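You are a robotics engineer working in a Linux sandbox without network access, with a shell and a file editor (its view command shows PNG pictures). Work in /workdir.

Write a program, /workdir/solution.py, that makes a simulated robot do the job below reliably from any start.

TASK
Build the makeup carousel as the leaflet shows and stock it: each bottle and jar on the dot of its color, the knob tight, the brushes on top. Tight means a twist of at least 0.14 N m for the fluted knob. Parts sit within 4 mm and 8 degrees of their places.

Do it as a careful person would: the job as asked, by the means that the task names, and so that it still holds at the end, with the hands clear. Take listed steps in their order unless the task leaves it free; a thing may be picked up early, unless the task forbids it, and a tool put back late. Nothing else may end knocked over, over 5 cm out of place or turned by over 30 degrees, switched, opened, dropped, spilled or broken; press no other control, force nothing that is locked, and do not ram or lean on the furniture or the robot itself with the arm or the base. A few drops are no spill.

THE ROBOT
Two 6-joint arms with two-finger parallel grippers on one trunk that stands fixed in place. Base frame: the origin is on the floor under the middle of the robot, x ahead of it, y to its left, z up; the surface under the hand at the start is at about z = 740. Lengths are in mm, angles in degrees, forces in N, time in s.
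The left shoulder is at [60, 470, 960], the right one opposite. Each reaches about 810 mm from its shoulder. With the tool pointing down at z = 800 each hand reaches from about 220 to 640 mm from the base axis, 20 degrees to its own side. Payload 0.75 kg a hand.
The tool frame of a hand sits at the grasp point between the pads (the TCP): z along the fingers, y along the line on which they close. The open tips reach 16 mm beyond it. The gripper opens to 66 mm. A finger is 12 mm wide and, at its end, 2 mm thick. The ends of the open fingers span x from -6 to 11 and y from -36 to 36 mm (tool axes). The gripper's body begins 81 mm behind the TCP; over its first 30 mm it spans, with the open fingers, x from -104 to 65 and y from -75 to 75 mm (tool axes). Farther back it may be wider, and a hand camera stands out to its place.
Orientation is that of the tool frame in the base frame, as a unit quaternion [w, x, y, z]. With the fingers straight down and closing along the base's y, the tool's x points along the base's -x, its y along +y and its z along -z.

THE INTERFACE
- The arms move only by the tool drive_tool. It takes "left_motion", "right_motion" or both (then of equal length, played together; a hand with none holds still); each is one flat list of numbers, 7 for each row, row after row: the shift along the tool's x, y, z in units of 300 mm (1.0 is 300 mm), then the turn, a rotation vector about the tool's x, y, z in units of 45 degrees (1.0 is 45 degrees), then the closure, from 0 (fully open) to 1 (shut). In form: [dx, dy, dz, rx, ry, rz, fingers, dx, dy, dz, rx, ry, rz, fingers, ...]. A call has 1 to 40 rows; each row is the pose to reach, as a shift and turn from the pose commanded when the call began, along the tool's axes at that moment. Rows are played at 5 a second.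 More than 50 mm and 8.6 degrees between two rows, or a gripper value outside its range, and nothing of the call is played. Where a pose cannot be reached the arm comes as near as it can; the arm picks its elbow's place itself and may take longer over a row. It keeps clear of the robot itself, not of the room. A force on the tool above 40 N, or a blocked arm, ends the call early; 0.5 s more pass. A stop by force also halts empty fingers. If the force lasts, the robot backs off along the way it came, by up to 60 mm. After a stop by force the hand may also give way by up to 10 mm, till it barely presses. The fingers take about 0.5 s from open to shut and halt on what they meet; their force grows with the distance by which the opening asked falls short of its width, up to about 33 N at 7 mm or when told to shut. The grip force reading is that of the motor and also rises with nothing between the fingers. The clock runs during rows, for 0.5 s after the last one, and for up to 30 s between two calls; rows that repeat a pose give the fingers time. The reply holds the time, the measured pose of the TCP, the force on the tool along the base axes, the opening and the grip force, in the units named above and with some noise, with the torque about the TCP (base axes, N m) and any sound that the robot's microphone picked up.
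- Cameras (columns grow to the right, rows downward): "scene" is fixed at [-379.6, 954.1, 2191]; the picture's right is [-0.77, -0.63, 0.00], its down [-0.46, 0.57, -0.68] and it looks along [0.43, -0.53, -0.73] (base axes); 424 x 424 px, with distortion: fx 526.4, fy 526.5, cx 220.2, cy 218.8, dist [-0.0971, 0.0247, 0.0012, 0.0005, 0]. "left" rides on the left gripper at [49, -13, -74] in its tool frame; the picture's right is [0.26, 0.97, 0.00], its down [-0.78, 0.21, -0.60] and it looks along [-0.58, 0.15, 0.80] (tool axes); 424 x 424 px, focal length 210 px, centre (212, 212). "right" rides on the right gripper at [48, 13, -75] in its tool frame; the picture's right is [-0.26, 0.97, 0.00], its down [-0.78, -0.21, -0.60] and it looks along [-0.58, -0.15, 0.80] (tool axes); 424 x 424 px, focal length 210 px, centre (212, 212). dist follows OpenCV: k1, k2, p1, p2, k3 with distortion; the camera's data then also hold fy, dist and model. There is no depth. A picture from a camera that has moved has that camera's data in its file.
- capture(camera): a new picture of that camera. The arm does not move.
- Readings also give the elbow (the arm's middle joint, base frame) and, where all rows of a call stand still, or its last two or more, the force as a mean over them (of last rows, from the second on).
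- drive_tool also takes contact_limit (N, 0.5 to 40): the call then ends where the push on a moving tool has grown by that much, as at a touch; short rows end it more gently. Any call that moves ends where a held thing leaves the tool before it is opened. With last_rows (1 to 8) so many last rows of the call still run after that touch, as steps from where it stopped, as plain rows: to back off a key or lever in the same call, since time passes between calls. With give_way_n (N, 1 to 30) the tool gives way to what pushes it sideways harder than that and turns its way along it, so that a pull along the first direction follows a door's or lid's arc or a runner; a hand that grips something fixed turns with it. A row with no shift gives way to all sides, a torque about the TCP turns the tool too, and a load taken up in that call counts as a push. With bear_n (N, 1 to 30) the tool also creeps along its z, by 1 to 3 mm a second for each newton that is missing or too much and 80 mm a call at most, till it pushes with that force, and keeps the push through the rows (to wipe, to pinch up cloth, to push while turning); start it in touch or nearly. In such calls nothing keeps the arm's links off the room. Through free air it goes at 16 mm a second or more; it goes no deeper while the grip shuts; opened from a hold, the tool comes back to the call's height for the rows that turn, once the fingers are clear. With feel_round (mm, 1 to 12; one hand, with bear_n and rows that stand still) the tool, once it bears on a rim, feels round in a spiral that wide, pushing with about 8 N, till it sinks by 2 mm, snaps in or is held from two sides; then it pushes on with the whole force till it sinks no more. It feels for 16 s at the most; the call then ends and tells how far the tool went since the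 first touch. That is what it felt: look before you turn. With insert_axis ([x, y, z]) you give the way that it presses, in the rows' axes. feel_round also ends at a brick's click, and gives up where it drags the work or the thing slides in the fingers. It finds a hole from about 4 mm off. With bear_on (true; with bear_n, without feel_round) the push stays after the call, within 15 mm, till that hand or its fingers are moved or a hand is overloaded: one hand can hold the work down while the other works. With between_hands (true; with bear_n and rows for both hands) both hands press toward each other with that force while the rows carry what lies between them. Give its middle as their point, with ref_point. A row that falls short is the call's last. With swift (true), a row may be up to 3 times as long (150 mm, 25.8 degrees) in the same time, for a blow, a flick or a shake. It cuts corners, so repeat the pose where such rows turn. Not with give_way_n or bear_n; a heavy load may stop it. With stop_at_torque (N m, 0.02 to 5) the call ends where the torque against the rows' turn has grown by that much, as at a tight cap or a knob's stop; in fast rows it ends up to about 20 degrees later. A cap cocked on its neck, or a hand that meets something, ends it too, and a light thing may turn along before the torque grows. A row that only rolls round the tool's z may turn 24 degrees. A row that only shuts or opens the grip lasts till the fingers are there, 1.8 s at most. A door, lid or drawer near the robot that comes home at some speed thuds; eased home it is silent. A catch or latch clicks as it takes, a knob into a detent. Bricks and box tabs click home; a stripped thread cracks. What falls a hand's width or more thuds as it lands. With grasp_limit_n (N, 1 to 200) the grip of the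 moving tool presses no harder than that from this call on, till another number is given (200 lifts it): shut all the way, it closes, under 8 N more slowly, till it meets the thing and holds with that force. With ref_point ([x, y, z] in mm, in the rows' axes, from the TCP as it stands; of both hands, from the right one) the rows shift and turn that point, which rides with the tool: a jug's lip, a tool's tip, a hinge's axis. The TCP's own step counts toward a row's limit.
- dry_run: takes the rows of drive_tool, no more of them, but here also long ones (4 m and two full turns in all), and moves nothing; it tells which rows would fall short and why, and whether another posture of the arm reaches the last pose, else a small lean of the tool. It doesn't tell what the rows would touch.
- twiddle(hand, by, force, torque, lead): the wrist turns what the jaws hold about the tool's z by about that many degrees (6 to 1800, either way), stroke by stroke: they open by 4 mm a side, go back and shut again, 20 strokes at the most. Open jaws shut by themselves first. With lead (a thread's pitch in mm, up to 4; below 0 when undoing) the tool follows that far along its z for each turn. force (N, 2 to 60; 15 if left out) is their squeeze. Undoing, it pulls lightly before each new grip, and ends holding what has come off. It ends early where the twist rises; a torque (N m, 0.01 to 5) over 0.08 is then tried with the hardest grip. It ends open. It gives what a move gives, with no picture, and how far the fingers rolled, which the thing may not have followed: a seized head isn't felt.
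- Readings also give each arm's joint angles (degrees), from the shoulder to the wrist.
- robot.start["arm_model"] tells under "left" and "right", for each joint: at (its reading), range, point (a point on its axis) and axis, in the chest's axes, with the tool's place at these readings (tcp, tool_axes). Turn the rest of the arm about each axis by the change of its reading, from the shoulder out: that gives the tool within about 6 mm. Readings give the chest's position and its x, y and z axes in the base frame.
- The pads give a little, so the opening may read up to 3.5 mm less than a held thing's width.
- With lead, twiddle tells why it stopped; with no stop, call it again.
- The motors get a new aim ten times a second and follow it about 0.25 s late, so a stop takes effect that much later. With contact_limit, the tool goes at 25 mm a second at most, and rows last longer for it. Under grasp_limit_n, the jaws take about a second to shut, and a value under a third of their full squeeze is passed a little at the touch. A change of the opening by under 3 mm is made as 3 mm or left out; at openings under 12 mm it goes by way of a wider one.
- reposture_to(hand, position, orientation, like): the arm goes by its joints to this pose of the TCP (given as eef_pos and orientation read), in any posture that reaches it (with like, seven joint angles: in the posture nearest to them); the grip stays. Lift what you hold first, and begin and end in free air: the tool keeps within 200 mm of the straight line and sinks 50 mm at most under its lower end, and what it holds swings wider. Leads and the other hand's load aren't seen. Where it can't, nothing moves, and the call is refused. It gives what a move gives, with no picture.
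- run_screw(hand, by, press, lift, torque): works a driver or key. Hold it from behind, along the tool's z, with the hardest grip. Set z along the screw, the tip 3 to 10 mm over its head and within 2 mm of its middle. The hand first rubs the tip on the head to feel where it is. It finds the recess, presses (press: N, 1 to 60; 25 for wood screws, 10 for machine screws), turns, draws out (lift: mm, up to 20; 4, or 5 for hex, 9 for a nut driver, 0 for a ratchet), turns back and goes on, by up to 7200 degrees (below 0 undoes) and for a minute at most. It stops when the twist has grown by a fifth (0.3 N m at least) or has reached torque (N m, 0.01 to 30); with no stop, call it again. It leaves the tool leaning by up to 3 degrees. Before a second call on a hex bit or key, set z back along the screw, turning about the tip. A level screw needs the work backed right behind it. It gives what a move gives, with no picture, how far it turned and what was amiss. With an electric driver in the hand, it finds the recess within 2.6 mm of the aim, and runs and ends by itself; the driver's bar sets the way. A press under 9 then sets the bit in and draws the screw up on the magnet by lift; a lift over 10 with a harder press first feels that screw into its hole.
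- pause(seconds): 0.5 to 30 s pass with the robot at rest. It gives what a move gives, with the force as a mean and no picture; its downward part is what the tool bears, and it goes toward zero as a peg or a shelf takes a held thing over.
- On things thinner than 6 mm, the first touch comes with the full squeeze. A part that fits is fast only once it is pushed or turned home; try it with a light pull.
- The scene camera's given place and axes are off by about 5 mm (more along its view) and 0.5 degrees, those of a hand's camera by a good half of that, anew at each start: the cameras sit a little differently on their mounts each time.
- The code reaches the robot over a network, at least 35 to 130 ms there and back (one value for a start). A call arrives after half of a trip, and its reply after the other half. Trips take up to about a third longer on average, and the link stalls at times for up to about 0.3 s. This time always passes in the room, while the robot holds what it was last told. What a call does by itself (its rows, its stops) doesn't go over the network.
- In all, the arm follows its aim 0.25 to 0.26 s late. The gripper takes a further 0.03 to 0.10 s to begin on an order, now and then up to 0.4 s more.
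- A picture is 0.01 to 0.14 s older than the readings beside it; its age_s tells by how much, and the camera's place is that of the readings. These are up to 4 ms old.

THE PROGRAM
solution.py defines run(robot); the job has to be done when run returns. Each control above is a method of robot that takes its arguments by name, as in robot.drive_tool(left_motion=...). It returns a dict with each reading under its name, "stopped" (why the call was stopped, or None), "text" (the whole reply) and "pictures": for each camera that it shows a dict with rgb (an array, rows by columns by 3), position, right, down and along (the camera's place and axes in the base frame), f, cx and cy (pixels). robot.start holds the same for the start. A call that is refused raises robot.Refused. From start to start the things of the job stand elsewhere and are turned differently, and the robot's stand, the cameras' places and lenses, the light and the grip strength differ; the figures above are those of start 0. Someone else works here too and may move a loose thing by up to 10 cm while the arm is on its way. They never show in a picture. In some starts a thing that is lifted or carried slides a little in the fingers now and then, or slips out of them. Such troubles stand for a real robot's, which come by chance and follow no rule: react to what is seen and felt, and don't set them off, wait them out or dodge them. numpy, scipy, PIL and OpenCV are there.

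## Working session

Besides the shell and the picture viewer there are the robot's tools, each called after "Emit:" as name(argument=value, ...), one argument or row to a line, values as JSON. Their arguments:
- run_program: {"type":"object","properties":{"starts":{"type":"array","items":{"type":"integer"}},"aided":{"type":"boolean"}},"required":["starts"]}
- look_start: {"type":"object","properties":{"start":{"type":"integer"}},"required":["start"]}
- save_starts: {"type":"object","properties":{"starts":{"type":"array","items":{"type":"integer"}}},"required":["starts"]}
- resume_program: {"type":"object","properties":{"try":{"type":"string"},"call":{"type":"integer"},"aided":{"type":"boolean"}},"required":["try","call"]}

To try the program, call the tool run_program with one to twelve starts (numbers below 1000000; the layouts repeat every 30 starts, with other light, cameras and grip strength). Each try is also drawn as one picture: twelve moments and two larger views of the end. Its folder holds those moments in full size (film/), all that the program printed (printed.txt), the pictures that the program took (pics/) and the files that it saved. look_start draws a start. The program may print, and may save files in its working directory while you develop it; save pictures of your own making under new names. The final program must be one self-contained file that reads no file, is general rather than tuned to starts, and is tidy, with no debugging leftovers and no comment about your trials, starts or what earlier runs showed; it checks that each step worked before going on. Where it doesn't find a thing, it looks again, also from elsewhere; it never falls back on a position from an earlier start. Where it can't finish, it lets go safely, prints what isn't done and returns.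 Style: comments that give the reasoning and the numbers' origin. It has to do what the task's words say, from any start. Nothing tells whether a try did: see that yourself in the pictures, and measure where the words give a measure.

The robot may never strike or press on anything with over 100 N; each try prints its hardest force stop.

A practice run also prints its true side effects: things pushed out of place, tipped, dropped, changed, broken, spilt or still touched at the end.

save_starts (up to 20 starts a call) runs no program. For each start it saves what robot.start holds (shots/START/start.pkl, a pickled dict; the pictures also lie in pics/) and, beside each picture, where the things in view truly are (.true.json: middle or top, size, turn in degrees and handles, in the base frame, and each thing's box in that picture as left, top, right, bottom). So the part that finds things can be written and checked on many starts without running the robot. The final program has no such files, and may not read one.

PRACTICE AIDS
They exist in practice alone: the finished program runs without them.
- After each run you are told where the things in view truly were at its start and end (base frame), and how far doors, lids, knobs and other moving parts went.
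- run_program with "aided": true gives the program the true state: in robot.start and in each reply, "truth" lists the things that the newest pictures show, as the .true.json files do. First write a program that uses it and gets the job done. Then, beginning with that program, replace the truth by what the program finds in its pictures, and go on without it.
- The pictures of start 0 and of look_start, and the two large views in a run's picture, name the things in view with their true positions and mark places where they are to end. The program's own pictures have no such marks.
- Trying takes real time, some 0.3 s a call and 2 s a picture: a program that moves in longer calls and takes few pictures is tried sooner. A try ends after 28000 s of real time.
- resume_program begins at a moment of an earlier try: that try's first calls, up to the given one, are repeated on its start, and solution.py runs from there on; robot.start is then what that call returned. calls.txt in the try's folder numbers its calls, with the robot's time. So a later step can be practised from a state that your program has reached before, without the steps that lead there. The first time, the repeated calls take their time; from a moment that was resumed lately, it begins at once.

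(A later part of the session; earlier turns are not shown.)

View /workdir/v/a.png

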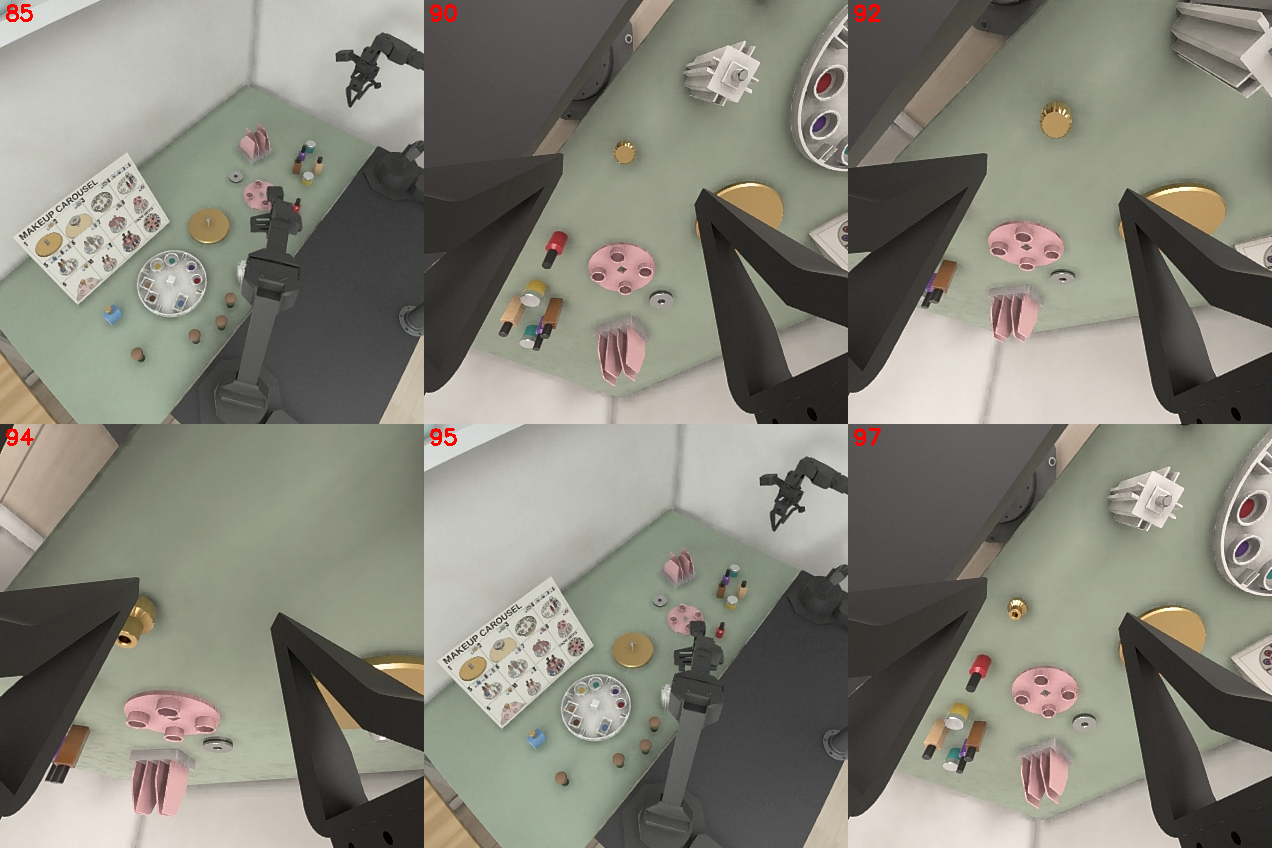

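```bash
cd /workdir; ls; wc -l src/*.py
```

```text
dev
pics
runs
shots
solution.py
src
start0
tools
v
   118 src/a_head.py
   157 src/b_shape.py
   198 src/c_parts.py
   219 src/d_view.py
    87 src/e_kin.py
    89 src/f_cal.py
   192 src/g_arm.py
   203 src/h_find.py
   283 src/i_world.py
   312 src/j_plan.py
   405 src/k_hands.py
   343 src/l_job.py
  2606 total
```

```bash
cd /workdir; cat src/a_head.py src/b_shape.py src/c_parts.py
```

```text
"""Builds and stocks the makeup carousel.

Units are mm, degrees and N. Poses are 4x4 matrices in the base frame unless a name says
otherwise; a part's own frame has its origin in the middle of its underside, z up.
"""
import collections
import contextlib
import copy
import copy
import functools
import itertools

import cv2
import numpy as np
from scipy.optimize import linear_sum_assignment
from scipy.spatial.transform import Rotation

TABLE_Z = 740.0
UP = np.array([0.0, 0.0, 1.0])


# ------------------------------------------------------------------------------ geometry

def turn(axis, degrees):
    """Rotation matrix about axis 0, 1 or 2."""
    c, s = np.cos(np.radians(degrees)), np.sin(np.radians(degrees))
    i, j = (axis + 1) % 3, (axis + 2) % 3
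    R = np.eye(3)
    R[i, i], R[i, j], R[j, i], R[j, j] = c, -s, s, c
    return R


def pose(position=(0, 0, 0), R=None):
    T = np.eye(4)
    T[:3, 3] = position
    if R is not None:
        T[:3, :3] = R
    return T


def upright(x, y, z, yaw=0.0):
    return pose((x, y, z), turn(2, yaw))


def inverse(T):
    return pose(-T[:3, :3].T @ T[:3, 3], T[:3, :3].T)


def carry(T, points):
    return np.asarray(points, float) @ T[:3, :3].T + T[:3, 3]


def nudge(d):
    """The pose for a shift d[:3] and a rotation vector d[3:] in degrees."""
    return pose(d[:3], cv2.Rodrigues(np.radians(np.asarray(d[3:], float)))[0])


def offset(A, B):
    """The d for which A @ nudge(d) is B."""
    D = inverse(A) @ B
    return np.r_[D[:3, 3], Rotation.from_matrix(D[:3, :3]).as_rotvec(degrees=True)]


def transfer(T):
    """The matrix that turns a nudge of the frame T into the same nudge of the frame T is given in."""
    R, (x, y, z) = T[:3, :3], np.radians(T[:3, 3])
    return np.block([[R, np.array([[0, -z, y], [z, 0, -x], [-y, x, 0]]) @ R], [np.zeros((3, 3)), R]])


def firmness(spreads, about=np.eye(4)):
    """Inverse covariance of a part's pose, from six spreads that hold in the frame `about` of it."""
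    A = transfer(inverse(about)) / np.array(spreads, float)[:, None]
    return A.T @ A


def shifted(T, by):
    return pose(by) @ T


def raised(T, by):
    return shifted(T, UP * by)


def spun(T, degrees, pivot=None):
    """The pose T, turned about the vertical through a point (its own origin, if none is given)."""
    pivot = T[:3, 3] if pivot is None else np.asarray(pivot, float)
    return upright(*pivot, degrees) @ shifted(T, -pivot)


def unturned(T):
    """The frame at the origin of T that has the base's axes, given in the frame T."""
    return pose(R=T[:3, :3].T)


def yaw_of(T):
    return np.degrees(np.arctan2(T[1, 0], T[0, 0]))


def lean_of(T):
    return np.degrees(np.arccos(np.clip(T[2, 2], -1, 1)))


def wrap(angle, period=360.0):
    return (angle + period / 2) % period - period / 2


def heading(v):
    return np.degrees(np.arctan2(v[1], v[0]))


def norm(v):
    return float(np.linalg.norm(v))


def unit(v):
    v = np.asarray(v, float)
    return v / np.maximum(np.linalg.norm(v, axis=-1, keepdims=True), 1e-9)


# -------------------------------------------------------------------------------- shapes

# What is known of the colour on the inner side of an edge, as a direction in RGB.
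CUES = collections.defaultdict(lambda: (0, 0, 0), white=(1, 1, 1), black=(-1, -1, -1), red=(1, -1, 0),
                               pink=(1, -1, 0), teal=(-1, 1, 0), blue=(-1, 0, 1), purple=(0, -1, 1),
                               **dict.fromkeys(("gold", "yellow", "tan", "brown", "bristle"), (1, 0, -1)))


class Shape:
    """A part as the camera sees it: points on its edges, and painted solids that can hide them."""

    def __init__(self, spacing=1.93):
        self.spacing = spacing
        self.marks = np.zeros((0, 9))   # point, tangent (the inner side on its left), cue
        self.flanks = []
        self.ridges = np.zeros((0, 15))   # marks, and the normals of the two faces that meet there
        self.solids = []

    def _mark(self, points, tangents, paint):
        columns = np.broadcast_arrays(points, tangents, np.array(CUES[paint], float))
        self.marks = np.vstack([self.marks, np.hstack(columns)])

    def line(self, a, b, paint=None):
        a, b = np.array(a, float), np.array(b, float)
        n = max(1, round(norm(b - a) / self.spacing))
        self._mark(a + np.outer((np.arange(n) + 0.5) / n, b - a), unit(b - a), paint)

    def loop(self, corners, z, paint=None, hole=False):
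        corners = list(corners[::-1] if hole else corners)
        for a, b in zip(corners, corners[1:] + corners[:1]):
            self.line((*a, z), (*b, z), paint)

    def circle(self, r, z, paint=None, at=(0, 0), hole=False):
        n = max(10, round(2 * np.pi * r / self.spacing))
        a = np.arange(n) * 2 * np.pi / n
        ring = np.c_[np.cos(a), np.sin(a), 0 * a]
        self._mark(ring * r + (*at, z), np.cross(UP, ring) * (-1 if hole else 1), paint)

    def flank(self, r0, z0, r1, z1, paint=None, at=(0, 0)):
        """The outline of a cone's or cylinder's side, which moves with the viewpoint."""
        self.flanks.append((r0, z0, r1, z1, CUES[paint], np.array([*at, 0.0])))

    def plate(self, paint, corners, half, T):
        """A thin plate in the x-z plane of T. Its edges lie too close together to be told apart, so
        only those count that make its outline."""
        for a, b in zip(corners, np.roll(corners, -1, 0)):
            for y in (-half, half):
                edge = Shape(self.spacing)
                edge.line(*carry(T, np.insert([a, b] if y < 0 else [b, a], 1, y, axis=1)), paint)
                normals = np.array([(0, y, 0), (b[1] - a[1], 0, a[0] - b[0])]) @ T[:3, :3].T
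                self.ridges = np.vstack([self.ridges, np.c_[edge.marks, np.tile(normals.ravel(), (len(edge.marks), 1))]])
        faces = prism(corners, -half, half, T[:3, :3] @ turn(0, 90))
        faces[:, 3] += faces[:, :3] @ T[:3, 3]
        self.solid(paint, faces)

    def solid(self, paint, outer, bore=None):
        self.solids.append((paint, outer, bore))

    def barrel(self, paint, r, z0, z1, at=(0, 0), bore=None):
        self.flank(r, z0, r, z1, paint, at)
        self.solid(paint, prism(polygon(r, at), z0, z1), bore and prism(polygon(bore * 1.01, at), z0 - 1, z1 + 1))

    def block(self, paint, corners, z0, z1):
        self.loop(corners, z1)
        for c in corners:
            self.line((*c, z0), (*c, z1))
        self.solid(paint, prism(corners, z0, z1))

    def joined(self, other, height):
        """This shape with the edges of another one that stands on its axis."""
        both = copy.copy(self)
        both.marks = np.vstack([self.marks, other.marks + np.r_[UP * height, np.zeros(6)]])
        both.flanks = self.flanks + [(r0, z0 + height, r1, z1 + height, *rest) for r0, z0, r1, z1, *rest in other.flanks]
        return both

    def edges(self, eye):
        """All edge points for a viewpoint in the part's frame, hidden ones included."""
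        facing = np.einsum("nfk,nk->fn", self.ridges[:, 9:].reshape(-1, 2, 3), eye - self.ridges[:, :3]) > 0
        ridges = self.ridges[:, :9].copy()
        ridges[:, 3:6] *= np.subtract(*facing, dtype=int)[:, None]
        marks, below = [self.marks, ridges], None
        for r0, z0, r1, z1, cue, at in self.flanks:
            e = eye - at
            slope = (r1 - r0) / (z1 - z0)
            spread = np.arccos(np.clip((r0 + slope * (e[2] - z0)) / max(norm(e[:2]), 1e-6), -1, 1))
            n = max(1, round((z1 - z0) / self.spacing))
            t = (np.arange(n)[:, None] + 0.5) / n
            for way in (1, -1):
                angle = np.arctan2(e[1], e[0]) + way * spread
                out = np.array([np.cos(angle), np.sin(angle), 0])
                a, b = at + out * r0 + UP * z0, at + out * r1 + UP * z1
                # Seen from inside the cone's shadow, the side has no outline.
                tangent = unit(b - a) * way * (0.15 < spread < np.pi - 0.15)
                marks.append(np.hstack(np.broadcast_arrays(a + t * (b - a), tangent, np.array(cue, float))))
                if below and below[:2] == (r0, z0):   # between two sides, it runs along their ridge
                    angles = np.arctan2(e[1], e[0]) + way * np.arange(below[2], spread, self.spacing / r0)
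                    ring = np.c_[np.cos(angles), np.sin(angles), 0 * angles]
                    marks.append(np.c_[at + ring * r0 + UP * z0, np.cross(UP, ring), np.tile(cue, (len(ring), 1))])
            below = (r1, z1, spread)
        return np.vstack(marks)

    def cast(self, points, eye, margin=0.0):
        """For each point, the solid that the eye sees on the way to it (-1 for none) and how far
        that is along the way from the point (0) to the eye (1)."""
        which, where = np.full(len(points), -1), np.zeros(len(points))
        for k, (_, outer, bore) in enumerate(self.solids):
            near, far = crossing(outer, points, eye, -margin)
            i = np.flatnonzero(far > near)
            if bore is not None and len(i):
                enter, leave = crossing(bore, points[i], eye, margin)
                far[i] = np.where(leave < far[i], far[i], np.minimum(enter, far[i]))
            seen = far > np.maximum(near, where)
            which[seen], where[seen] = k, far[seen]
        return which, where

    def hides(self, points, eye):
        return self.cast(points, eye, 0.2)[0] >= 0

    def distance(self, points):
        """How far each point lies outside the part, at the least."""
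        return np.min([outside(outer, points) if bore is None else
                       np.maximum(outside(outer, points), -outside(bore, points))
                       for _, outer, bore in self.solids], 0)


def polygon(r, at=(0, 0)):
    n = 24 if r < 40 else 48
    a = np.arange(n) * 2 * np.pi / n
    return np.c_[np.cos(a), np.sin(a)] * r + at


def rectangle(length, width, at=(0, 0), yaw=0):
    corners = np.array([(-1, -1), (1, -1), (1, 1), (-1, 1)]) * (length / 2, width / 2) + at
    return corners @ turn(2, yaw)[:2, :2].T


def prism(corners, z0, z1, R=np.eye(3)):
    """A convex prism as rows (normal, distance) of its faces; corners run anticlockwise."""
    corners = np.asarray(corners, float)
    sides = unit(np.roll(corners, -1, 0) - corners)
    normals = np.c_[sides[:, 1], -sides[:, 0], 0 * sides[:, 0]]
    distances = np.r_[(normals[:, :2] * corners).sum(1), z1, -z0]
    return np.c_[np.vstack([normals, UP, -UP]) @ R.T, distances]


def outside(faces, points):
    return (points @ faces[:, :3].T - faces[:, 3]).max(1)


def crossing(faces, points, eye, margin):
    """From where to where (0 to 1) the way from each point to the eye is inside a convex solid."""
    start = points @ faces[:, :3].T - faces[:, 3] - margin
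    fall = start - (faces[:, :3] @ eye - faces[:, 3] - margin)
    t = start / np.where(np.abs(fall) < 1e-9, 1e-9, fall)
    entering = fall > -1e-9
    return np.where(entering, t, 0).max(1).clip(0), np.where(entering, 1, t).min(1).clip(None, 1)


# --------------------------------------------------------------------------------- parts
# All sizes were measured in close-up pictures of the hand cameras.

def foot_shape():
    s = Shape(2.93)
    s.circle(72.5, 14)
    s.solid("gold", prism(polygon(72.5), 0, 14))
    s.barrel("steel", 8, 14, 49)
    s.circle(5.4, 52)
    return s


def ring_shape():
    s = Shape()
    s.barrel("steel", 28, 1, 12, bore=8.55)
    s.circle(28, 1)
    s.circle(28, 12)
    s.circle(8.55, 12, hole=True)
    return s


# The turntable's pockets: the middle, the kind of thing that fits, and the pocket's turn.
POCKETS = [((36.55, 72.6), "jar"), ((72.6, 36.55), "jar"), ((72.6, -36.55), "lacquer"), ((36.55, -72.6), "lacquer"),
           ((-54.1, -56.0), "perfume"), ((-36.55, 72.6), "foundation"), ((-72.6, 36.55), "foundation")]
FLOOR, POCKET_TOP = 5.0, 19.0   # heights on the turntable


def turntable_shape():
    s = Shape(2.93)
    s.circle(113, 20.2, "white")
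    s.circle(109.25, 20.2, "white", hole=True)
    s.solid("white", prism(polygon(113), 0, 20.2), prism(polygon(109.9), FLOOR - 0.5, 99))
    for at, kind in POCKETS:
        if kind in ("jar", "lacquer"):
            inner, outer = (20.65, 23.75) if kind == "jar" else (15.5, 18.65)
            s.circle(outer, POCKET_TOP, "white", at)
            s.circle(inner, POCKET_TOP - 1, "white", at, hole=True)
            outer, inner = polygon(outer, at), polygon(inner * 1.01, at)
        else:
            sizes = ((48.0, 25.3), (55.0, 32.8)) if kind == "perfume" else ((29.3, 29.3), (36.9, 36.9))
            inner, outer = (rectangle(*size, at) for size in sizes)
            s.loop(outer, POCKET_TOP, "white")
            s.loop(inner, POCKET_TOP - 1, "white", hole=True)
        s.solid("white", prism(outer, FLOOR, POCKET_TOP), prism(inner, 0, 99))
        s.circle(10.8, FLOOR + 0.3, "black", at)
    for yaw, y in itertools.product(range(0, 360, 90), (4.8, -4.8)):
        wall = rectangle(24.5, 1.85, (97.2, y), yaw)
        s.loop(wall, 20.3, "white")
        s.solid("white", prism(wall, FLOOR, 20.3))
    s.loop(rectangle(24, 24), 36.2)
    s.solid("white", prism(rectangle(24, 24), FLOOR, 36.2))
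    return s


def jar_shape(paint):
    s = Shape()
    s.barrel(paint, 19.9, 3, 28.5)
    s.circle(19.9, 3, paint)
    s.circle(19.8, 28.5)
    s.barrel(None, 20.1, 28.5, 39.5)   # the lid's side mirrors whatever is near
    s.solid("steel", prism(polygon(20.1), 39.5, 40))
    s.circle(20.1, 40)
    return s


def lacquer_shape(paint):
    s = Shape()
    s.barrel(paint, 15, 1, 37)
    s.circle(15, 1, paint)
    s.circle(15, 37)
    s.solid(paint, prism(polygon(11), 37, 40))
    s.barrel("black", 8.08, 41.7, 74)
    s.circle(8.08, 41.7, "black")
    s.circle(8.08, 74)
    return s


def bottle_shape(paint, length, width, shoulder, cap, top):
    s = Shape()
    s.block(paint, rectangle(length, width), 1, shoulder)
    s.loop(rectangle(length, width), 1, paint)
    s.barrel(cap, 9.2, shoulder, top)
    s.circle(9.2, top)
    return s


def column_shape():
    s = Shape()
    s.block("white", rectangle(32, 32), 0, 102.3)
    s.loop(rectangle(32, 32), 0)
    s.block("white", rectangle(16, 16), 102.3, 106.3)
    s.barrel("steel", 4, 106.3, 122)
    s.circle(4, 122)
    for yaw, y in itertools.product(range(0, 360, 90), (3.9, -3.9)):
        s.block("white", rectangle(7, 3.2, (19.5, y), yaw), 0, 98)
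    return s


PLATE = np.array([(-44, 0), (44, 0), (44, 50), (7.9, 100), (-44, 100)], float)   # x and z; tall side at -x


def divider_shape():
    s = Shape()
    s.plate("pink", PLATE, 2, np.eye(4))
    return s


RACK_SLOTS = [upright(0, 42 - 28 * i, 4, 180 * i) for i in range(4)]


def rack_shape(dividers=()):
    s = Shape(2.93)
    s.block("rack", rectangle(104.3, 116.4), 0, 19.75)
    s.loop(rectangle(104.3, 116.4), 0)
    for slot in RACK_SLOTS:
        s.loop(rectangle(90, 5.5, slot[:2, 3]), 19.75, hole=True)
    for T in dividers:
        s.plate("pink", PLATE, 2, T)
    return s


CUPS = [48.3 * turn(2, 45 + 90 * i)[:2, 0] for i in range(4)]
DECK_FLOOR = 6.9


def deck_shape():
    s = Shape(2.93)
    s.circle(69.2, 0.8, "pink")
    s.circle(69.5, DECK_FLOOR)
    s.loop(rectangle(16.8, 16.8), DECK_FLOOR, hole=True)
    s.solid("pink", prism(polygon(69.2), 0, DECK_FLOOR), prism(rectangle(16.8, 16.8), -1, 9))
    for at in CUPS:
        s.barrel("pink", 15.7, DECK_FLOOR, 19.2, at, bore=12.4)
        s.circle(15.4, 20.7, at=at)
        s.circle(12.4, 19.9, at=at, hole=True)
    return s


def knob_shape():
    s = Shape(1.47)
    s.barrel(None, 8.7, 0, 20)   # the hub and the flutes mirror whatever is near
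    s.circle(8.7, 0)
    s.barrel(None, 14.7, 20, 34)
    s.circle(14.4, 20)
    s.solid("gold", prism(polygon(11.9), 34, 37))
    s.circle(11.9, 37)
    return s


def brush_shape():
    s = Shape()
    s.barrel("black", 11.5, 1.2, 30.7)
    s.circle(11.5, 1.2, "black")
    s.barrel(None, 11.8, 30.7, 41.3)   # the ferrule mirrors whatever is near
    s.circle(11.8, 30.7)
    s.circle(11.9, 41.3)
    head = ((11.5, 41.3), (15.9, 56), (17.3, 61.5), (14.9, 68.5))
    for low, high in zip(head, head[1:]):
        s.flank(*low, *high, "bristle")
    s.circle(*head[-1])
    for r, z0, z1 in ((11.5, 41.3, 48), (13.5, 48, 56), (15.9, 56, 65), (14.9, 65, 68.5)):
        s.solid("bristle", prism(polygon(r), z0, z1))
    return s


# A finger's corners in the tool's frame, y counted from half the gap: the four of its tip,
# then the same four at its root (near the camera or far, inner or outer).
FINGER = np.array([(7.1, 0.6, 17.1), (-2.8, 0.6, 17.1), (7.1, 3.6, 17.1), (-2.8, 3.6, 17.1),
                   (23, 7.9, -54), (-29, 7.9, -54), (20.6, 36.7, -54), (-29, 30, -54)])


def fingers(gap):
    return [(FINGER + (0, gap / 2, 0)) * (1, way, 1) for way in (1, -1)]


def fingers_shape(gap):
    """The edges with which the open fingers stand out against the room."""
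    s = Shape(1.47)
    for way, c in zip((1, -1), fingers(gap)):
        run = [c[2] + 0.38 * (c[6] - c[2]), c[2], c[0], c[1], c[1] + 0.8 * (c[5] - c[1])][::way]
        for a, b in zip(run, run[1:]):
            if norm(a - b) > 5:
                s.line(a, b, "black")
    return s


@functools.cache
def hand_balls(side, gap):
    """Balls (middle and radius, in the tool's frame) that fill a hand, up to its wrist."""
    share = np.linspace(0, 1, 12)[:, None, None] ** 1.5
    edges = np.vstack([(c[:4] + share * (c[4:] - c[:4])).reshape(-1, 3) for c in fingers(gap)])
    body = ([(0, y, -83, 23) for y in np.linspace(-56, 56, 7)]   # the rail
            + [(x, way * (gap / 2 + 20), -54, 17) for x in (-12, 8) for way in (1, -1)]   # the fingers' roots
            + [(54, 13 * MIRROR[side], -80, 16), (-80, -8, -120, 28), (-80, 8, -120, 28)]   # cameras
            + [(0, 0, z, 38) for z in (-125, -160, -200)])
    return np.vstack([np.c_[edges, np.zeros(len(edges))], body])
```

```bash
cd /workdir; cat src/d_view.py src/e_kin.py src/f_cal.py
```

```text
# ------------------------------------------------------------------------------ pictures

FAINTEST_EDGE = 4.0   # grey levels a pixel: about twice what the grain makes
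EDGE_NOISE = 0.8      # px; neighbouring points err together, so more than one point's scatter

# Each paint's log(R/G), log(B/G) and log brightness, less those of the table top, which takes
# out a camera's cast and exposure.
GREY = np.array([0.09, 0.11])
PAINTS = {"table": (0, 0, -0.05), "white": (0.09, 0.11, 0.1), "steel": (0.09, 0.12, 0.1), "black": (0.09, 0.08, -1.2),
          "gold": (0.29, -0.33, -0.1), "pink": (0.37, 0.16, 0), "rack": (0.17, 0.14, -0.2),
          "red": (0.95, 0.12, -0.6), "purple": (0.37, 0.68, -0.45), "yellow": (0.21, -0.6, -0.4),
          "teal": (-0.52, 0.04, -0.55), "blue": (-0.25, 0.41, -0.15), "tan": (0.27, -0.145, -0.1),
          "brown": (0.43, -0.23, -0.7), "bristle": (0.38, -0.08, -0.4)}

# A fitted pose, its inverse covariance, the share of the visible outline that lies on edges,
# and the share of the outline that is visible.
Fit = collections.namedtuple("Fit", "T info match visible")


def evidence(fit):
    """How much speaks for a fit. About a quarter of any outline finds edges by chance."""
    return fit.visible * (fit.match - 0.25)


def tint(rgb):
    logs = np.log(np.asarray(rgb, np.float32) + 4)
    return np.stack([logs[..., 0] - logs[..., 1], logs[..., 2] - logs[..., 1], logs.mean(-1)], -1)


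def likeness(tints, paint):
    """From 0 to 1, how well tints (relative to the table's) go with a paint."""
    if paint == "ground":   # the table, or the robot's black plate behind it
        return np.maximum(likeness(tints, "table"), 0.6 * likeness(tints, "black"))
    ideal = np.array(PAINTS[paint], np.float32)
    off = tints - ideal
    if paint == "black":
        return np.clip((-0.5 - tints[..., 2]) / 0.4, 0, 1) * (np.abs(off[..., :2]).max(-1) < 0.25)
    # Gloss, shade and blur change a paint's saturation and brightness much more than its hue.
    depth = norm(ideal[:2] - GREY)
    x, y = unit(ideal[:2] - GREY) if depth > 0.05 else (1, 0)
    miss = (((off[..., 0] * x + off[..., 1] * y) / (0.04 + 0.45 * depth ** 1.5)) ** 2
            + ((off[..., 1] * x - off[..., 0] * y) / (0.04 + 0.07 * depth)) ** 2 + (off[..., 2] / 0.6) ** 2)
    return 1 / (1 + (miss / 2) ** 2)


class Picture:
    """One picture of a hand camera, with the arm's calibration and its joint readings then."""

    def __init__(self, data, calibration, q):
        self.data, self.calibration, self.q = data, calibration, q
        self.skew = np.zeros(3)   # a correction of the camera's place
        self.focal = data["f"]
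        # The given centre counts from the picture's corner, arrays from the first pixel's middle.
        self.centre = np.array([data["cx"], data["cy"]]) - 0.5
        self.smooth = self.blurred(0.6)
        self.open = np.ones(self.smooth.shape[:2], bool)

    def blurred(self, by):
        return cv2.GaussianBlur(np.asarray(self.data["rgb"], np.float32), (0, 0), by)

    @property
    def camera(self):
        return shifted(self.calibration.tool(self.q) @ self.calibration.mount(), self.skew)

    def slopes(self):
        soft = self.blurred(1.0)
        return (np.stack([cv2.Sobel(soft, -1, 1, 0), cv2.Sobel(soft, -1, 0, 1)], -1) / 8).astype(np.float16)

    def tints(self):
        soft = self.blurred(1.0)
        tints = tint(soft)
        red, blue = tints[..., 0], tints[..., 1]
        green = self.open & (np.abs(red + blue + 0.25) < 0.12) & (np.abs(red - blue - 0.08) < 0.32)
        tints -= np.median(tints[green], 0) if green.sum() > 500 else np.float32((-0.04, -0.2, 4.85))
        # An overexposed pixel has lost the camera's cast along with its colour.
        tints[(soft.min(-1) > 215) & (soft.max(-1) > 243)] = PAINTS["white"]
        return tints

    def clear_of(self, bodies):
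        """The pixels that show none of some convex bodies, given by points in the camera's frame."""
        covered = np.zeros(self.open.shape, np.uint8)
        for points in bodies:
            cv2.fillConvexPoly(covered, cv2.convexHull(np.rint(self.project(points)).astype(np.int32)), 1)
        return cv2.dilate(covered, np.ones((5, 5), np.uint8)) == 0

    def cover_fingers(self, gap):
        self.open = self.clear_of(carry(inverse(self.calibration.mount()), corners) for corners in fingers(gap))
        self.open[-42:] = False   # the gripper's rail

    def without(self, things):
        """A copy that leaves out what these things account for."""
        bodies = [carry(inverse(self.camera) @ t.T, t.kind.balls[:, :3]) for t in things]
        rest = copy.copy(self)
        rest.tints, rest.slopes = self.tints, self.slopes
        rest.open = self.open & self.clear_of(points for points in bodies if points[:, 2].min() > 20)
        return rest

    def project(self, points):
        return points[..., :2] / np.maximum(points[..., 2:], 1.0) * self.focal + self.centre

    def rays(self, pixels):
        flat = (np.asarray(pixels, float) - self.centre) / self.focal
        return np.concatenate([flat, np.ones_like(flat[..., :1])], -1)

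    def shows(self, pixels):
        i = np.rint(pixels).astype(int)
        size = np.array(self.open.shape[::-1])
        inside = ((i >= 3) & (i < size - 3)).all(-1)
        i = np.clip(i, 0, size - 1)
        return inside & self.open[i[..., 1], i[..., 0]]

    def sample(self, pixels):
        pixels = pixels.astype(np.float32)
        return cv2.remap(self.smooth, pixels[..., 0], pixels[..., 1], cv2.INTER_CUBIC, borderMode=cv2.BORDER_REPLICATE)

    def outline(self, marks, T):
        """Pixels and inward normals of edge points of a part at T (in the camera's frame)."""
        points = carry(T, marks[:, :3])
        pixels = self.project(points)
        run = self.project(points + marks[:, 3:6] @ T[:3, :3].T) - pixels
        return pixels, unit(run)[:, ::-1] * (1, -1), np.linalg.norm(run, axis=1) * points[:, 2] / self.focal

    def visible(self, shape, T, others=(), most=4000):
        """Which of a shape's edge points this picture shows; others are (shape, pose) in the way."""
        eye = inverse(T)[:3, 3]
        marks = shape.edges(eye)
        marks = marks[::1 + len(marks) // most]
        pixels, _, length = self.outline(marks, T)
        seen = self.shows(pixels) & (length > 0.12) & (carry(T, marks[:, :3])[:, 2] > 15)
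        for other, where in [(shape, T), *others]:
            i = np.flatnonzero(seen)
            back = inverse(where)
            seen[i] = ~other.hides(carry(back @ T, marks[i, :3]), back[:3, 3])
        return marks, seen

    def edge_strength(self, pixels, normals, cues, steps):
        """Colour slope across each edge at the given steps along its normal."""
        along = normals[:, ::-1] * (1, -1)
        grid = pixels[:, None] + np.r_[steps[0] - 0.5, steps, steps[-1] + 0.5][:, None] * normals[:, None]
        colour = sum(self.sample(grid + k * along[:, None]) for k in (-1, 0, 1)) / 3
        slope = colour[:, 2:] - colour[:, :-2]
        agrees = (slope * cues[:, None]).sum(-1) >= 0
        return np.linalg.norm(slope, axis=-1) * agrees

    def nearest_edges(self, pixels, normals, cues, reach):
        """How far along each normal the likeliest edge lies, and its strength (0 for none)."""
        steps = np.arange(-np.ceil(reach) - 0.5, np.ceil(reach) + 0.6, 0.5)
        s = self.edge_strength(pixels, normals, cues, steps)
        before, here, after = s[:, :-2], s[:, 1:-1], s[:, 2:]
        peak = (here >= before) & (here > after) & (here > FAINTEST_EDGE)
        merit = peak * np.sqrt(here) * np.exp(-0.5 * (steps[1:-1] / (0.6 * reach)) ** 2)
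        row, k = np.arange(len(s)), merit.argmax(1)
        a, b, c = before[row, k], here[row, k], after[row, k]
        fine = np.clip(0.25 * (a - c) / np.minimum(a - 2 * b + c, -1e-6), -0.25, 0.25)
        return steps[1:-1][k] + fine, b * peak[row, k]

    def fit(self, shape, T, prior, others=(), reaches=(4, 3, 2.5, 2, 1.5, 1.5), start=None):
        """Slides a shape onto the picture's edges; prior is the firmness of the expected pose T."""
        expected, T = T, T if start is None else start
        for i, reach in enumerate(reaches):
            if i % 3 == 0:
                marks, seen = self.visible(shape, T, others)
                marks = marks[seen]
            if len(marks) < 12:
                return Fit(T, np.zeros((6, 6)), 0.0, 0.0)
            pixels, normals, _ = self.outline(marks, T)
            points = carry(T, marks[:, :3])
            # Close up, the shapes' own errors of about 0.6 mm are more than a pixel.
            slack = np.clip(0.6 * self.focal / points[:, 2], 0.9, 1.8)
            reach = max(reach, np.median(slack) + 0.6)
            gaps, strength = self.nearest_edges(pixels, normals, marks[:, 6:], reach)
            pull = np.c_[normals, -(normals * points[:, :2]).sum(1) / points[:, 2]] * self.focal / points[:, 2:]
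            pull = pull @ T[:3, :3]
            J = np.c_[pull, np.radians(np.cross(marks[:, :3], pull))]
            step, back = np.zeros(6), offset(T, expected)
            for _ in range(3):
                miss = gaps - J @ step
                weight = np.minimum(strength / 15, 1) / (1 + (miss * 4 / reach) ** 2) / EDGE_NOISE ** 2
                info = J.T @ (J * weight[:, None])
                step = np.linalg.solve(info + prior, J.T @ (weight * gaps) + prior @ back)
            T = T @ nudge(step)
        return Fit(T, info, float(np.mean((strength > 0) & (np.abs(miss) < slack))), len(marks) / len(seen))

    def search(self, shape, guesses, span, others=()):
        """Slides each guess by up to span pixels onto the most edges. Returns (score, pose) of each."""
        results = []
        for T in guesses:
            marks, seen = self.visible(shape, T, others, most=400)
            marks = marks[seen]
            if len(marks) < 12:
                results.append((0.0, T))
                continue
            pixels, normals, _ = self.outline(marks, T)
            grid = np.rint(pixels).astype(int)[:, :, None] + np.arange(-span, span + 1)
            grid = np.clip(grid, 0, len(self.open) - 1)
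            slope = np.einsum("nvuck,nk->nvuc", self.slopes[grid[:, 1, :, None], grid[:, 0, None, :]], normals)
            agrees = np.einsum("nvuc,nc->nvu", slope, marks[:, 6:]) >= 0
            score = (np.minimum(np.linalg.norm(slope, axis=-1), 12) * agrees).mean(0)
            v, u = np.unravel_index(score.argmax(), score.shape)
            results.append((score.max(), self.slid(T, pixels.mean(0), (u - span, v - span))))
        return results

    def paint_match(self, shape, T, height):
        """From 0 to 1, how well the colours along a solid part's axis go with its paints."""
        points = np.outer(np.linspace(0.1, 0.95, 18) * height, UP)
        pixels = np.rint(self.project(carry(T, points))).astype(int)
        paints = [shape.solids[k][0] for k in shape.cast(points, inverse(T)[:3, 3])[0]]
        alike = [likeness(self.tints[v, u], paint) for (u, v), paint in zip(pixels, paints)
                 if paint and self.shows(np.array([u, v]))]
        return np.mean(alike or [0.5])

    def slid(self, T, pixel, by):
        """The pose T, swung about the camera so that its picture moves by so many pixels."""
        swing = np.cross(unit(self.rays(pixel)), unit(self.rays(np.add(pixel, by))))
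        return nudge(np.r_[0, 0, 0, np.degrees(swing)]) @ T

# ---------------------------------------------------------------------------- kinematics

# Link sizes as robot.start["arm_model"] gives them. Joints are counted as on the right arm;
# the left one's waist and rolls run the other way.
SHOULDER = {"left": np.array([60.0, 470.0, 960.0]), "right": np.array([60.0, -470.0, 960.0])}
MIRROR = {"left": -1, "right": 1}
UPPER_ARM, FOREARM, HAND = np.array([59.55, 0.0, 300.0]), 300.0, 199.8
CRANK = np.degrees(np.arctan2(UPPER_ARM[0], UPPER_ARM[2]))
POINTING_DOWN = np.diag([-1.0, 1.0, -1.0])


def chain(side, q):
    """The tool's pose for six joint angles, and a point and the axis of each joint."""
    waist = turn(2, q[0])
    upper = waist @ turn(1, q[1])
    fore = upper @ turn(1, q[2])
    rolled = fore @ turn(2, q[3])
    R = rolled @ turn(1, q[4]) @ turn(2, q[5])
    shoulder = SHOULDER[side]
    elbow = shoulder + upper @ UPPER_ARM
    wrist = elbow + fore[:, 2] * FOREARM
    return (pose(wrist + R[:, 2] * HAND, R), np.array([shoulder, shoulder, elbow, wrist, wrist, wrist]),
            np.array([UP, waist[:, 1], waist[:, 1], fore[:, 2], rolled[:, 1], R[:, 2]]))


def jacobian(side, q):
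    """Shift and turn of the tool, in its own axes, for a degree of each joint."""
    T, points, axes = chain(side, q)
    R = T[:3, :3]
    return np.hstack([np.radians(np.cross(axes, T[:3, 3] - points)) @ R, axes @ R]).T


def solve_joints(side, T):
    """Joint angles (elbow up, wrist bent forward) for a tool pose, or None beyond the reach."""
    wrist = T[:3, 3] - T[:3, 2] * HAND - SHOULDER[side]
    upper = norm(UPPER_ARM)
    cosine = (wrist @ wrist - upper ** 2 - FOREARM ** 2) / (2 * upper * FOREARM)
    if abs(cosine) > 1:
        return None
    bend = np.arccos(cosine)
    rise = np.arctan2(norm(wrist[:2]), wrist[2]) - np.arctan2(FOREARM * np.sin(bend), upper + FOREARM * cosine)
    q = [heading(wrist), np.degrees(rise) - CRANK, np.degrees(bend) + CRANK]
    M = (turn(2, q[0]) @ turn(1, q[1] + q[2])).T @ T[:3, :3]
    return np.array(q + [heading(M[:2, 2]), lean_of(M), heading((-M[2, 0], M[2, 1]))])


def strain(q):
    """How awkward a posture is: 0 well inside the joints' ranges, infinite outside them."""
    if q is None:
        return np.inf
    # The limits keep some degrees for corrections, and keep off the straight elbow and wrist.
    room = np.minimum(q - (-100, -95, 27, -100, 8, -160), (130, 69.2, 165, 100, 120, 160) - q)
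    return np.inf if room.min() < 0 else float((np.clip(1 - room / (10, 11, 30, 60, 30, 30), 0, 1) ** 2).sum())


def read_joints(side, reply):
    """Joint angles from a reply: those given to 0.1 degrees, sharpened by the tool's pose."""
    s = MIRROR[side]
    q = np.array(reply[side + "_joint angles"])[[0, 1, 3, 4, 5, 6]] * (s, 1, 1, s, 1, s)
    w, x, y, z = reply[side + "_orientation"]
    T = pose(reply[side + "_eef_pos"], Rotation.from_quat([x, y, z, w]).as_matrix())
    weight = 1 / np.array([0.1, 0.1, 0.1, 0.06, 0.06, 0.06])
    A = np.vstack([jacobian(side, q) * weight[:, None], np.eye(6) / 0.04])
    b = np.r_[offset(chain(side, q)[0], T) * weight, np.zeros(6)]
    return q + np.linalg.lstsq(A, b, rcond=None)[0]


def gravity_load(side, q, mass=0.0):
    """Rough torque (N m) of the links' weight, and of a held mass (kg), on each joint."""
    T, points, axes = chain(side, q)
    weights = [(1, 0.8, 0.35 * points[1] + 0.65 * points[2]), (2, 0.75, (points[2] + points[3]) / 2),
               (5, 0.8, carry(T, (-10, 0, -110))), (5, mass, T[:3, 3])]
    torque = np.zeros(6)
    for last, kilos, centre in weights:
        arm = centre - points[:last + 1]
        torque[:last + 1] += kilos * 9.81e-3 * (arm[:, 0] * axes[:last + 1, 1] - arm[:, 1] * axes[:last + 1, 0])
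    return torque


def camera_mount(side):
    """A hand camera's nominal pose in the tool's frame."""
    s = MIRROR[side]
    along, right = unit((-0.5765, -0.1526 * s, 0.8027)), unit((-0.2555 * s, 0.9668, 0))
    right = unit(right - along * (right @ along))
    return pose((48.22, 12.78 * s, -74.5), np.stack([right, np.cross(along, right), along], 1))


# --------------------------------------------------------------------------- calibration

class Calibration:
    """How an arm truly lies, given its readings.

    The values are six joint offsets, six flex rates (degrees per N m of weight) and the camera's
    displacement on its mount. Their spreads follow from the stated errors: some degrees at the
    fingertips, and a good half of 5 mm and 0.5 degrees for the mount.
    """
    SPREAD = np.array([1.5, 0.7, 1.0, 3.0, 1.5, 1.5, 1e-3, 0.04, 0.2, 0.3, 0.3, 1e-3, 4, 3, 5, 0.3, 0.3, 0.3])

    def __init__(self, side):
        self.side = side
        self.values = np.zeros(18)
        self.sag = 0.0   # how much lower the hand lies near the table than the values have it

    def true_joints(self, q):
        return q + self.values[:6] + self.values[6:12] * gravity_load(self.side, q)

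    def tool(self, q):
        return raised(chain(self.side, self.true_joints(q))[0], -self.sag)

    def mount(self):
        return nudge(self.values[12:]) @ camera_mount(self.side)

    def reading_for(self, T):
        """The joint readings at which the tool truly lies at T, or None."""
        q = solve_joints(self.side, raised(T, self.sag))
        if q is None:
            return None
        rough = q - self.values[:6]
        return rough - self.values[6:12] * gravity_load(self.side, rough)

    def sensitivity(self, q):
        """The camera's nudge, in the tool's frame, for a unit of each value."""
        J = jacobian(self.side, self.true_joints(q))
        return np.hstack([J, J * gravity_load(self.side, q), np.eye(6)])


# What a camera saw: the arm's calibration and joint readings, a key for the part (None for the
# arm's own fingers), and the part's fit in the camera's frame.
Sighting = collections.namedtuple("Sighting", "calibration q key fit")
ON_TABLE = (300, 300, 0.4, 0.2, 0.2, 60)   # spreads of a part that stands on the table


def adjust(sightings, places):
    """Solves for the arms' calibrations and the places of the parts (a dict of poses) together."""
    owners = list(dict.fromkeys(s.calibration for s in sightings))
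    column = {c: 18 * i for i, c in enumerate(owners)}
    column.update({key: 18 * len(owners) + 6 * i for i, key in enumerate(places)})
    size = 18 * len(owners) + 6 * len(places)
    level = {key: upright(*T[:2, 3], T[2, 3], yaw_of(T)) for key, T in places.items()}
    for tolerance in (1e3, 100, 30, 10, 10):
        H, g, misses = np.zeros((size, size)), np.zeros(size), []
        for c in owners:
            i = slice(column[c], column[c] + 18)
            H[i, i], g[i] = np.diag(c.SPREAD ** -2.0), -c.values / c.SPREAD ** 2
        for key, T in places.items():
            i = slice(column[key], column[key] + 6)
            H[i, i] = firmness(ON_TABLE)
            g[i] = H[i, i] @ offset(T, level[key])
        for c, q, key, fit in sightings:
            J = np.zeros((6, size))
            in_tool = np.eye(4) if key is None else inverse(c.tool(q)) @ places[key]
            if key is None:
                J[:, column[c] + 12:column[c] + 18] = -np.eye(6)
            else:
                J[:, column[c]:column[c] + 18] = -transfer(inverse(in_tool)) @ c.sensitivity(q)
                J[:, column[key]:column[key] + 6] = np.eye(6)
            # Even a perfect fit leaves the readings' noise, about 0.3 mm and 0.08 degrees, and
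            # blur falsifies a part's size, and with it its distance and lean, a little.
            noise = np.linalg.inv(firmness((0.3, 0.3, 0.3, 0.08, 0.08, 0.08), inverse(fit.T)))
            if key is not None:
                ray = np.r_[0.015 * inverse(fit.T)[:3, 3], 0, 0, 0]
                noise += np.outer(ray, ray) + np.diag([0, 0, 0, 0.3, 0.3, 0])
            info = np.linalg.solve(np.eye(6) + fit.info @ noise, fit.info)
            miss = offset(inverse(c.mount()) @ in_tool, fit.T)
            misses.append(miss @ info @ miss)
            info = info / (1 + misses[-1] / tolerance)
            H += J.T @ info @ J
            g += J.T @ info @ miss
        step = np.linalg.solve(H, g)
        for c in owners:
            c.values += step[column[c]:column[c] + 18]
        for key in places:
            places[key] = places[key] @ nudge(step[column[key]:column[key] + 6])
    return np.array(misses)
```

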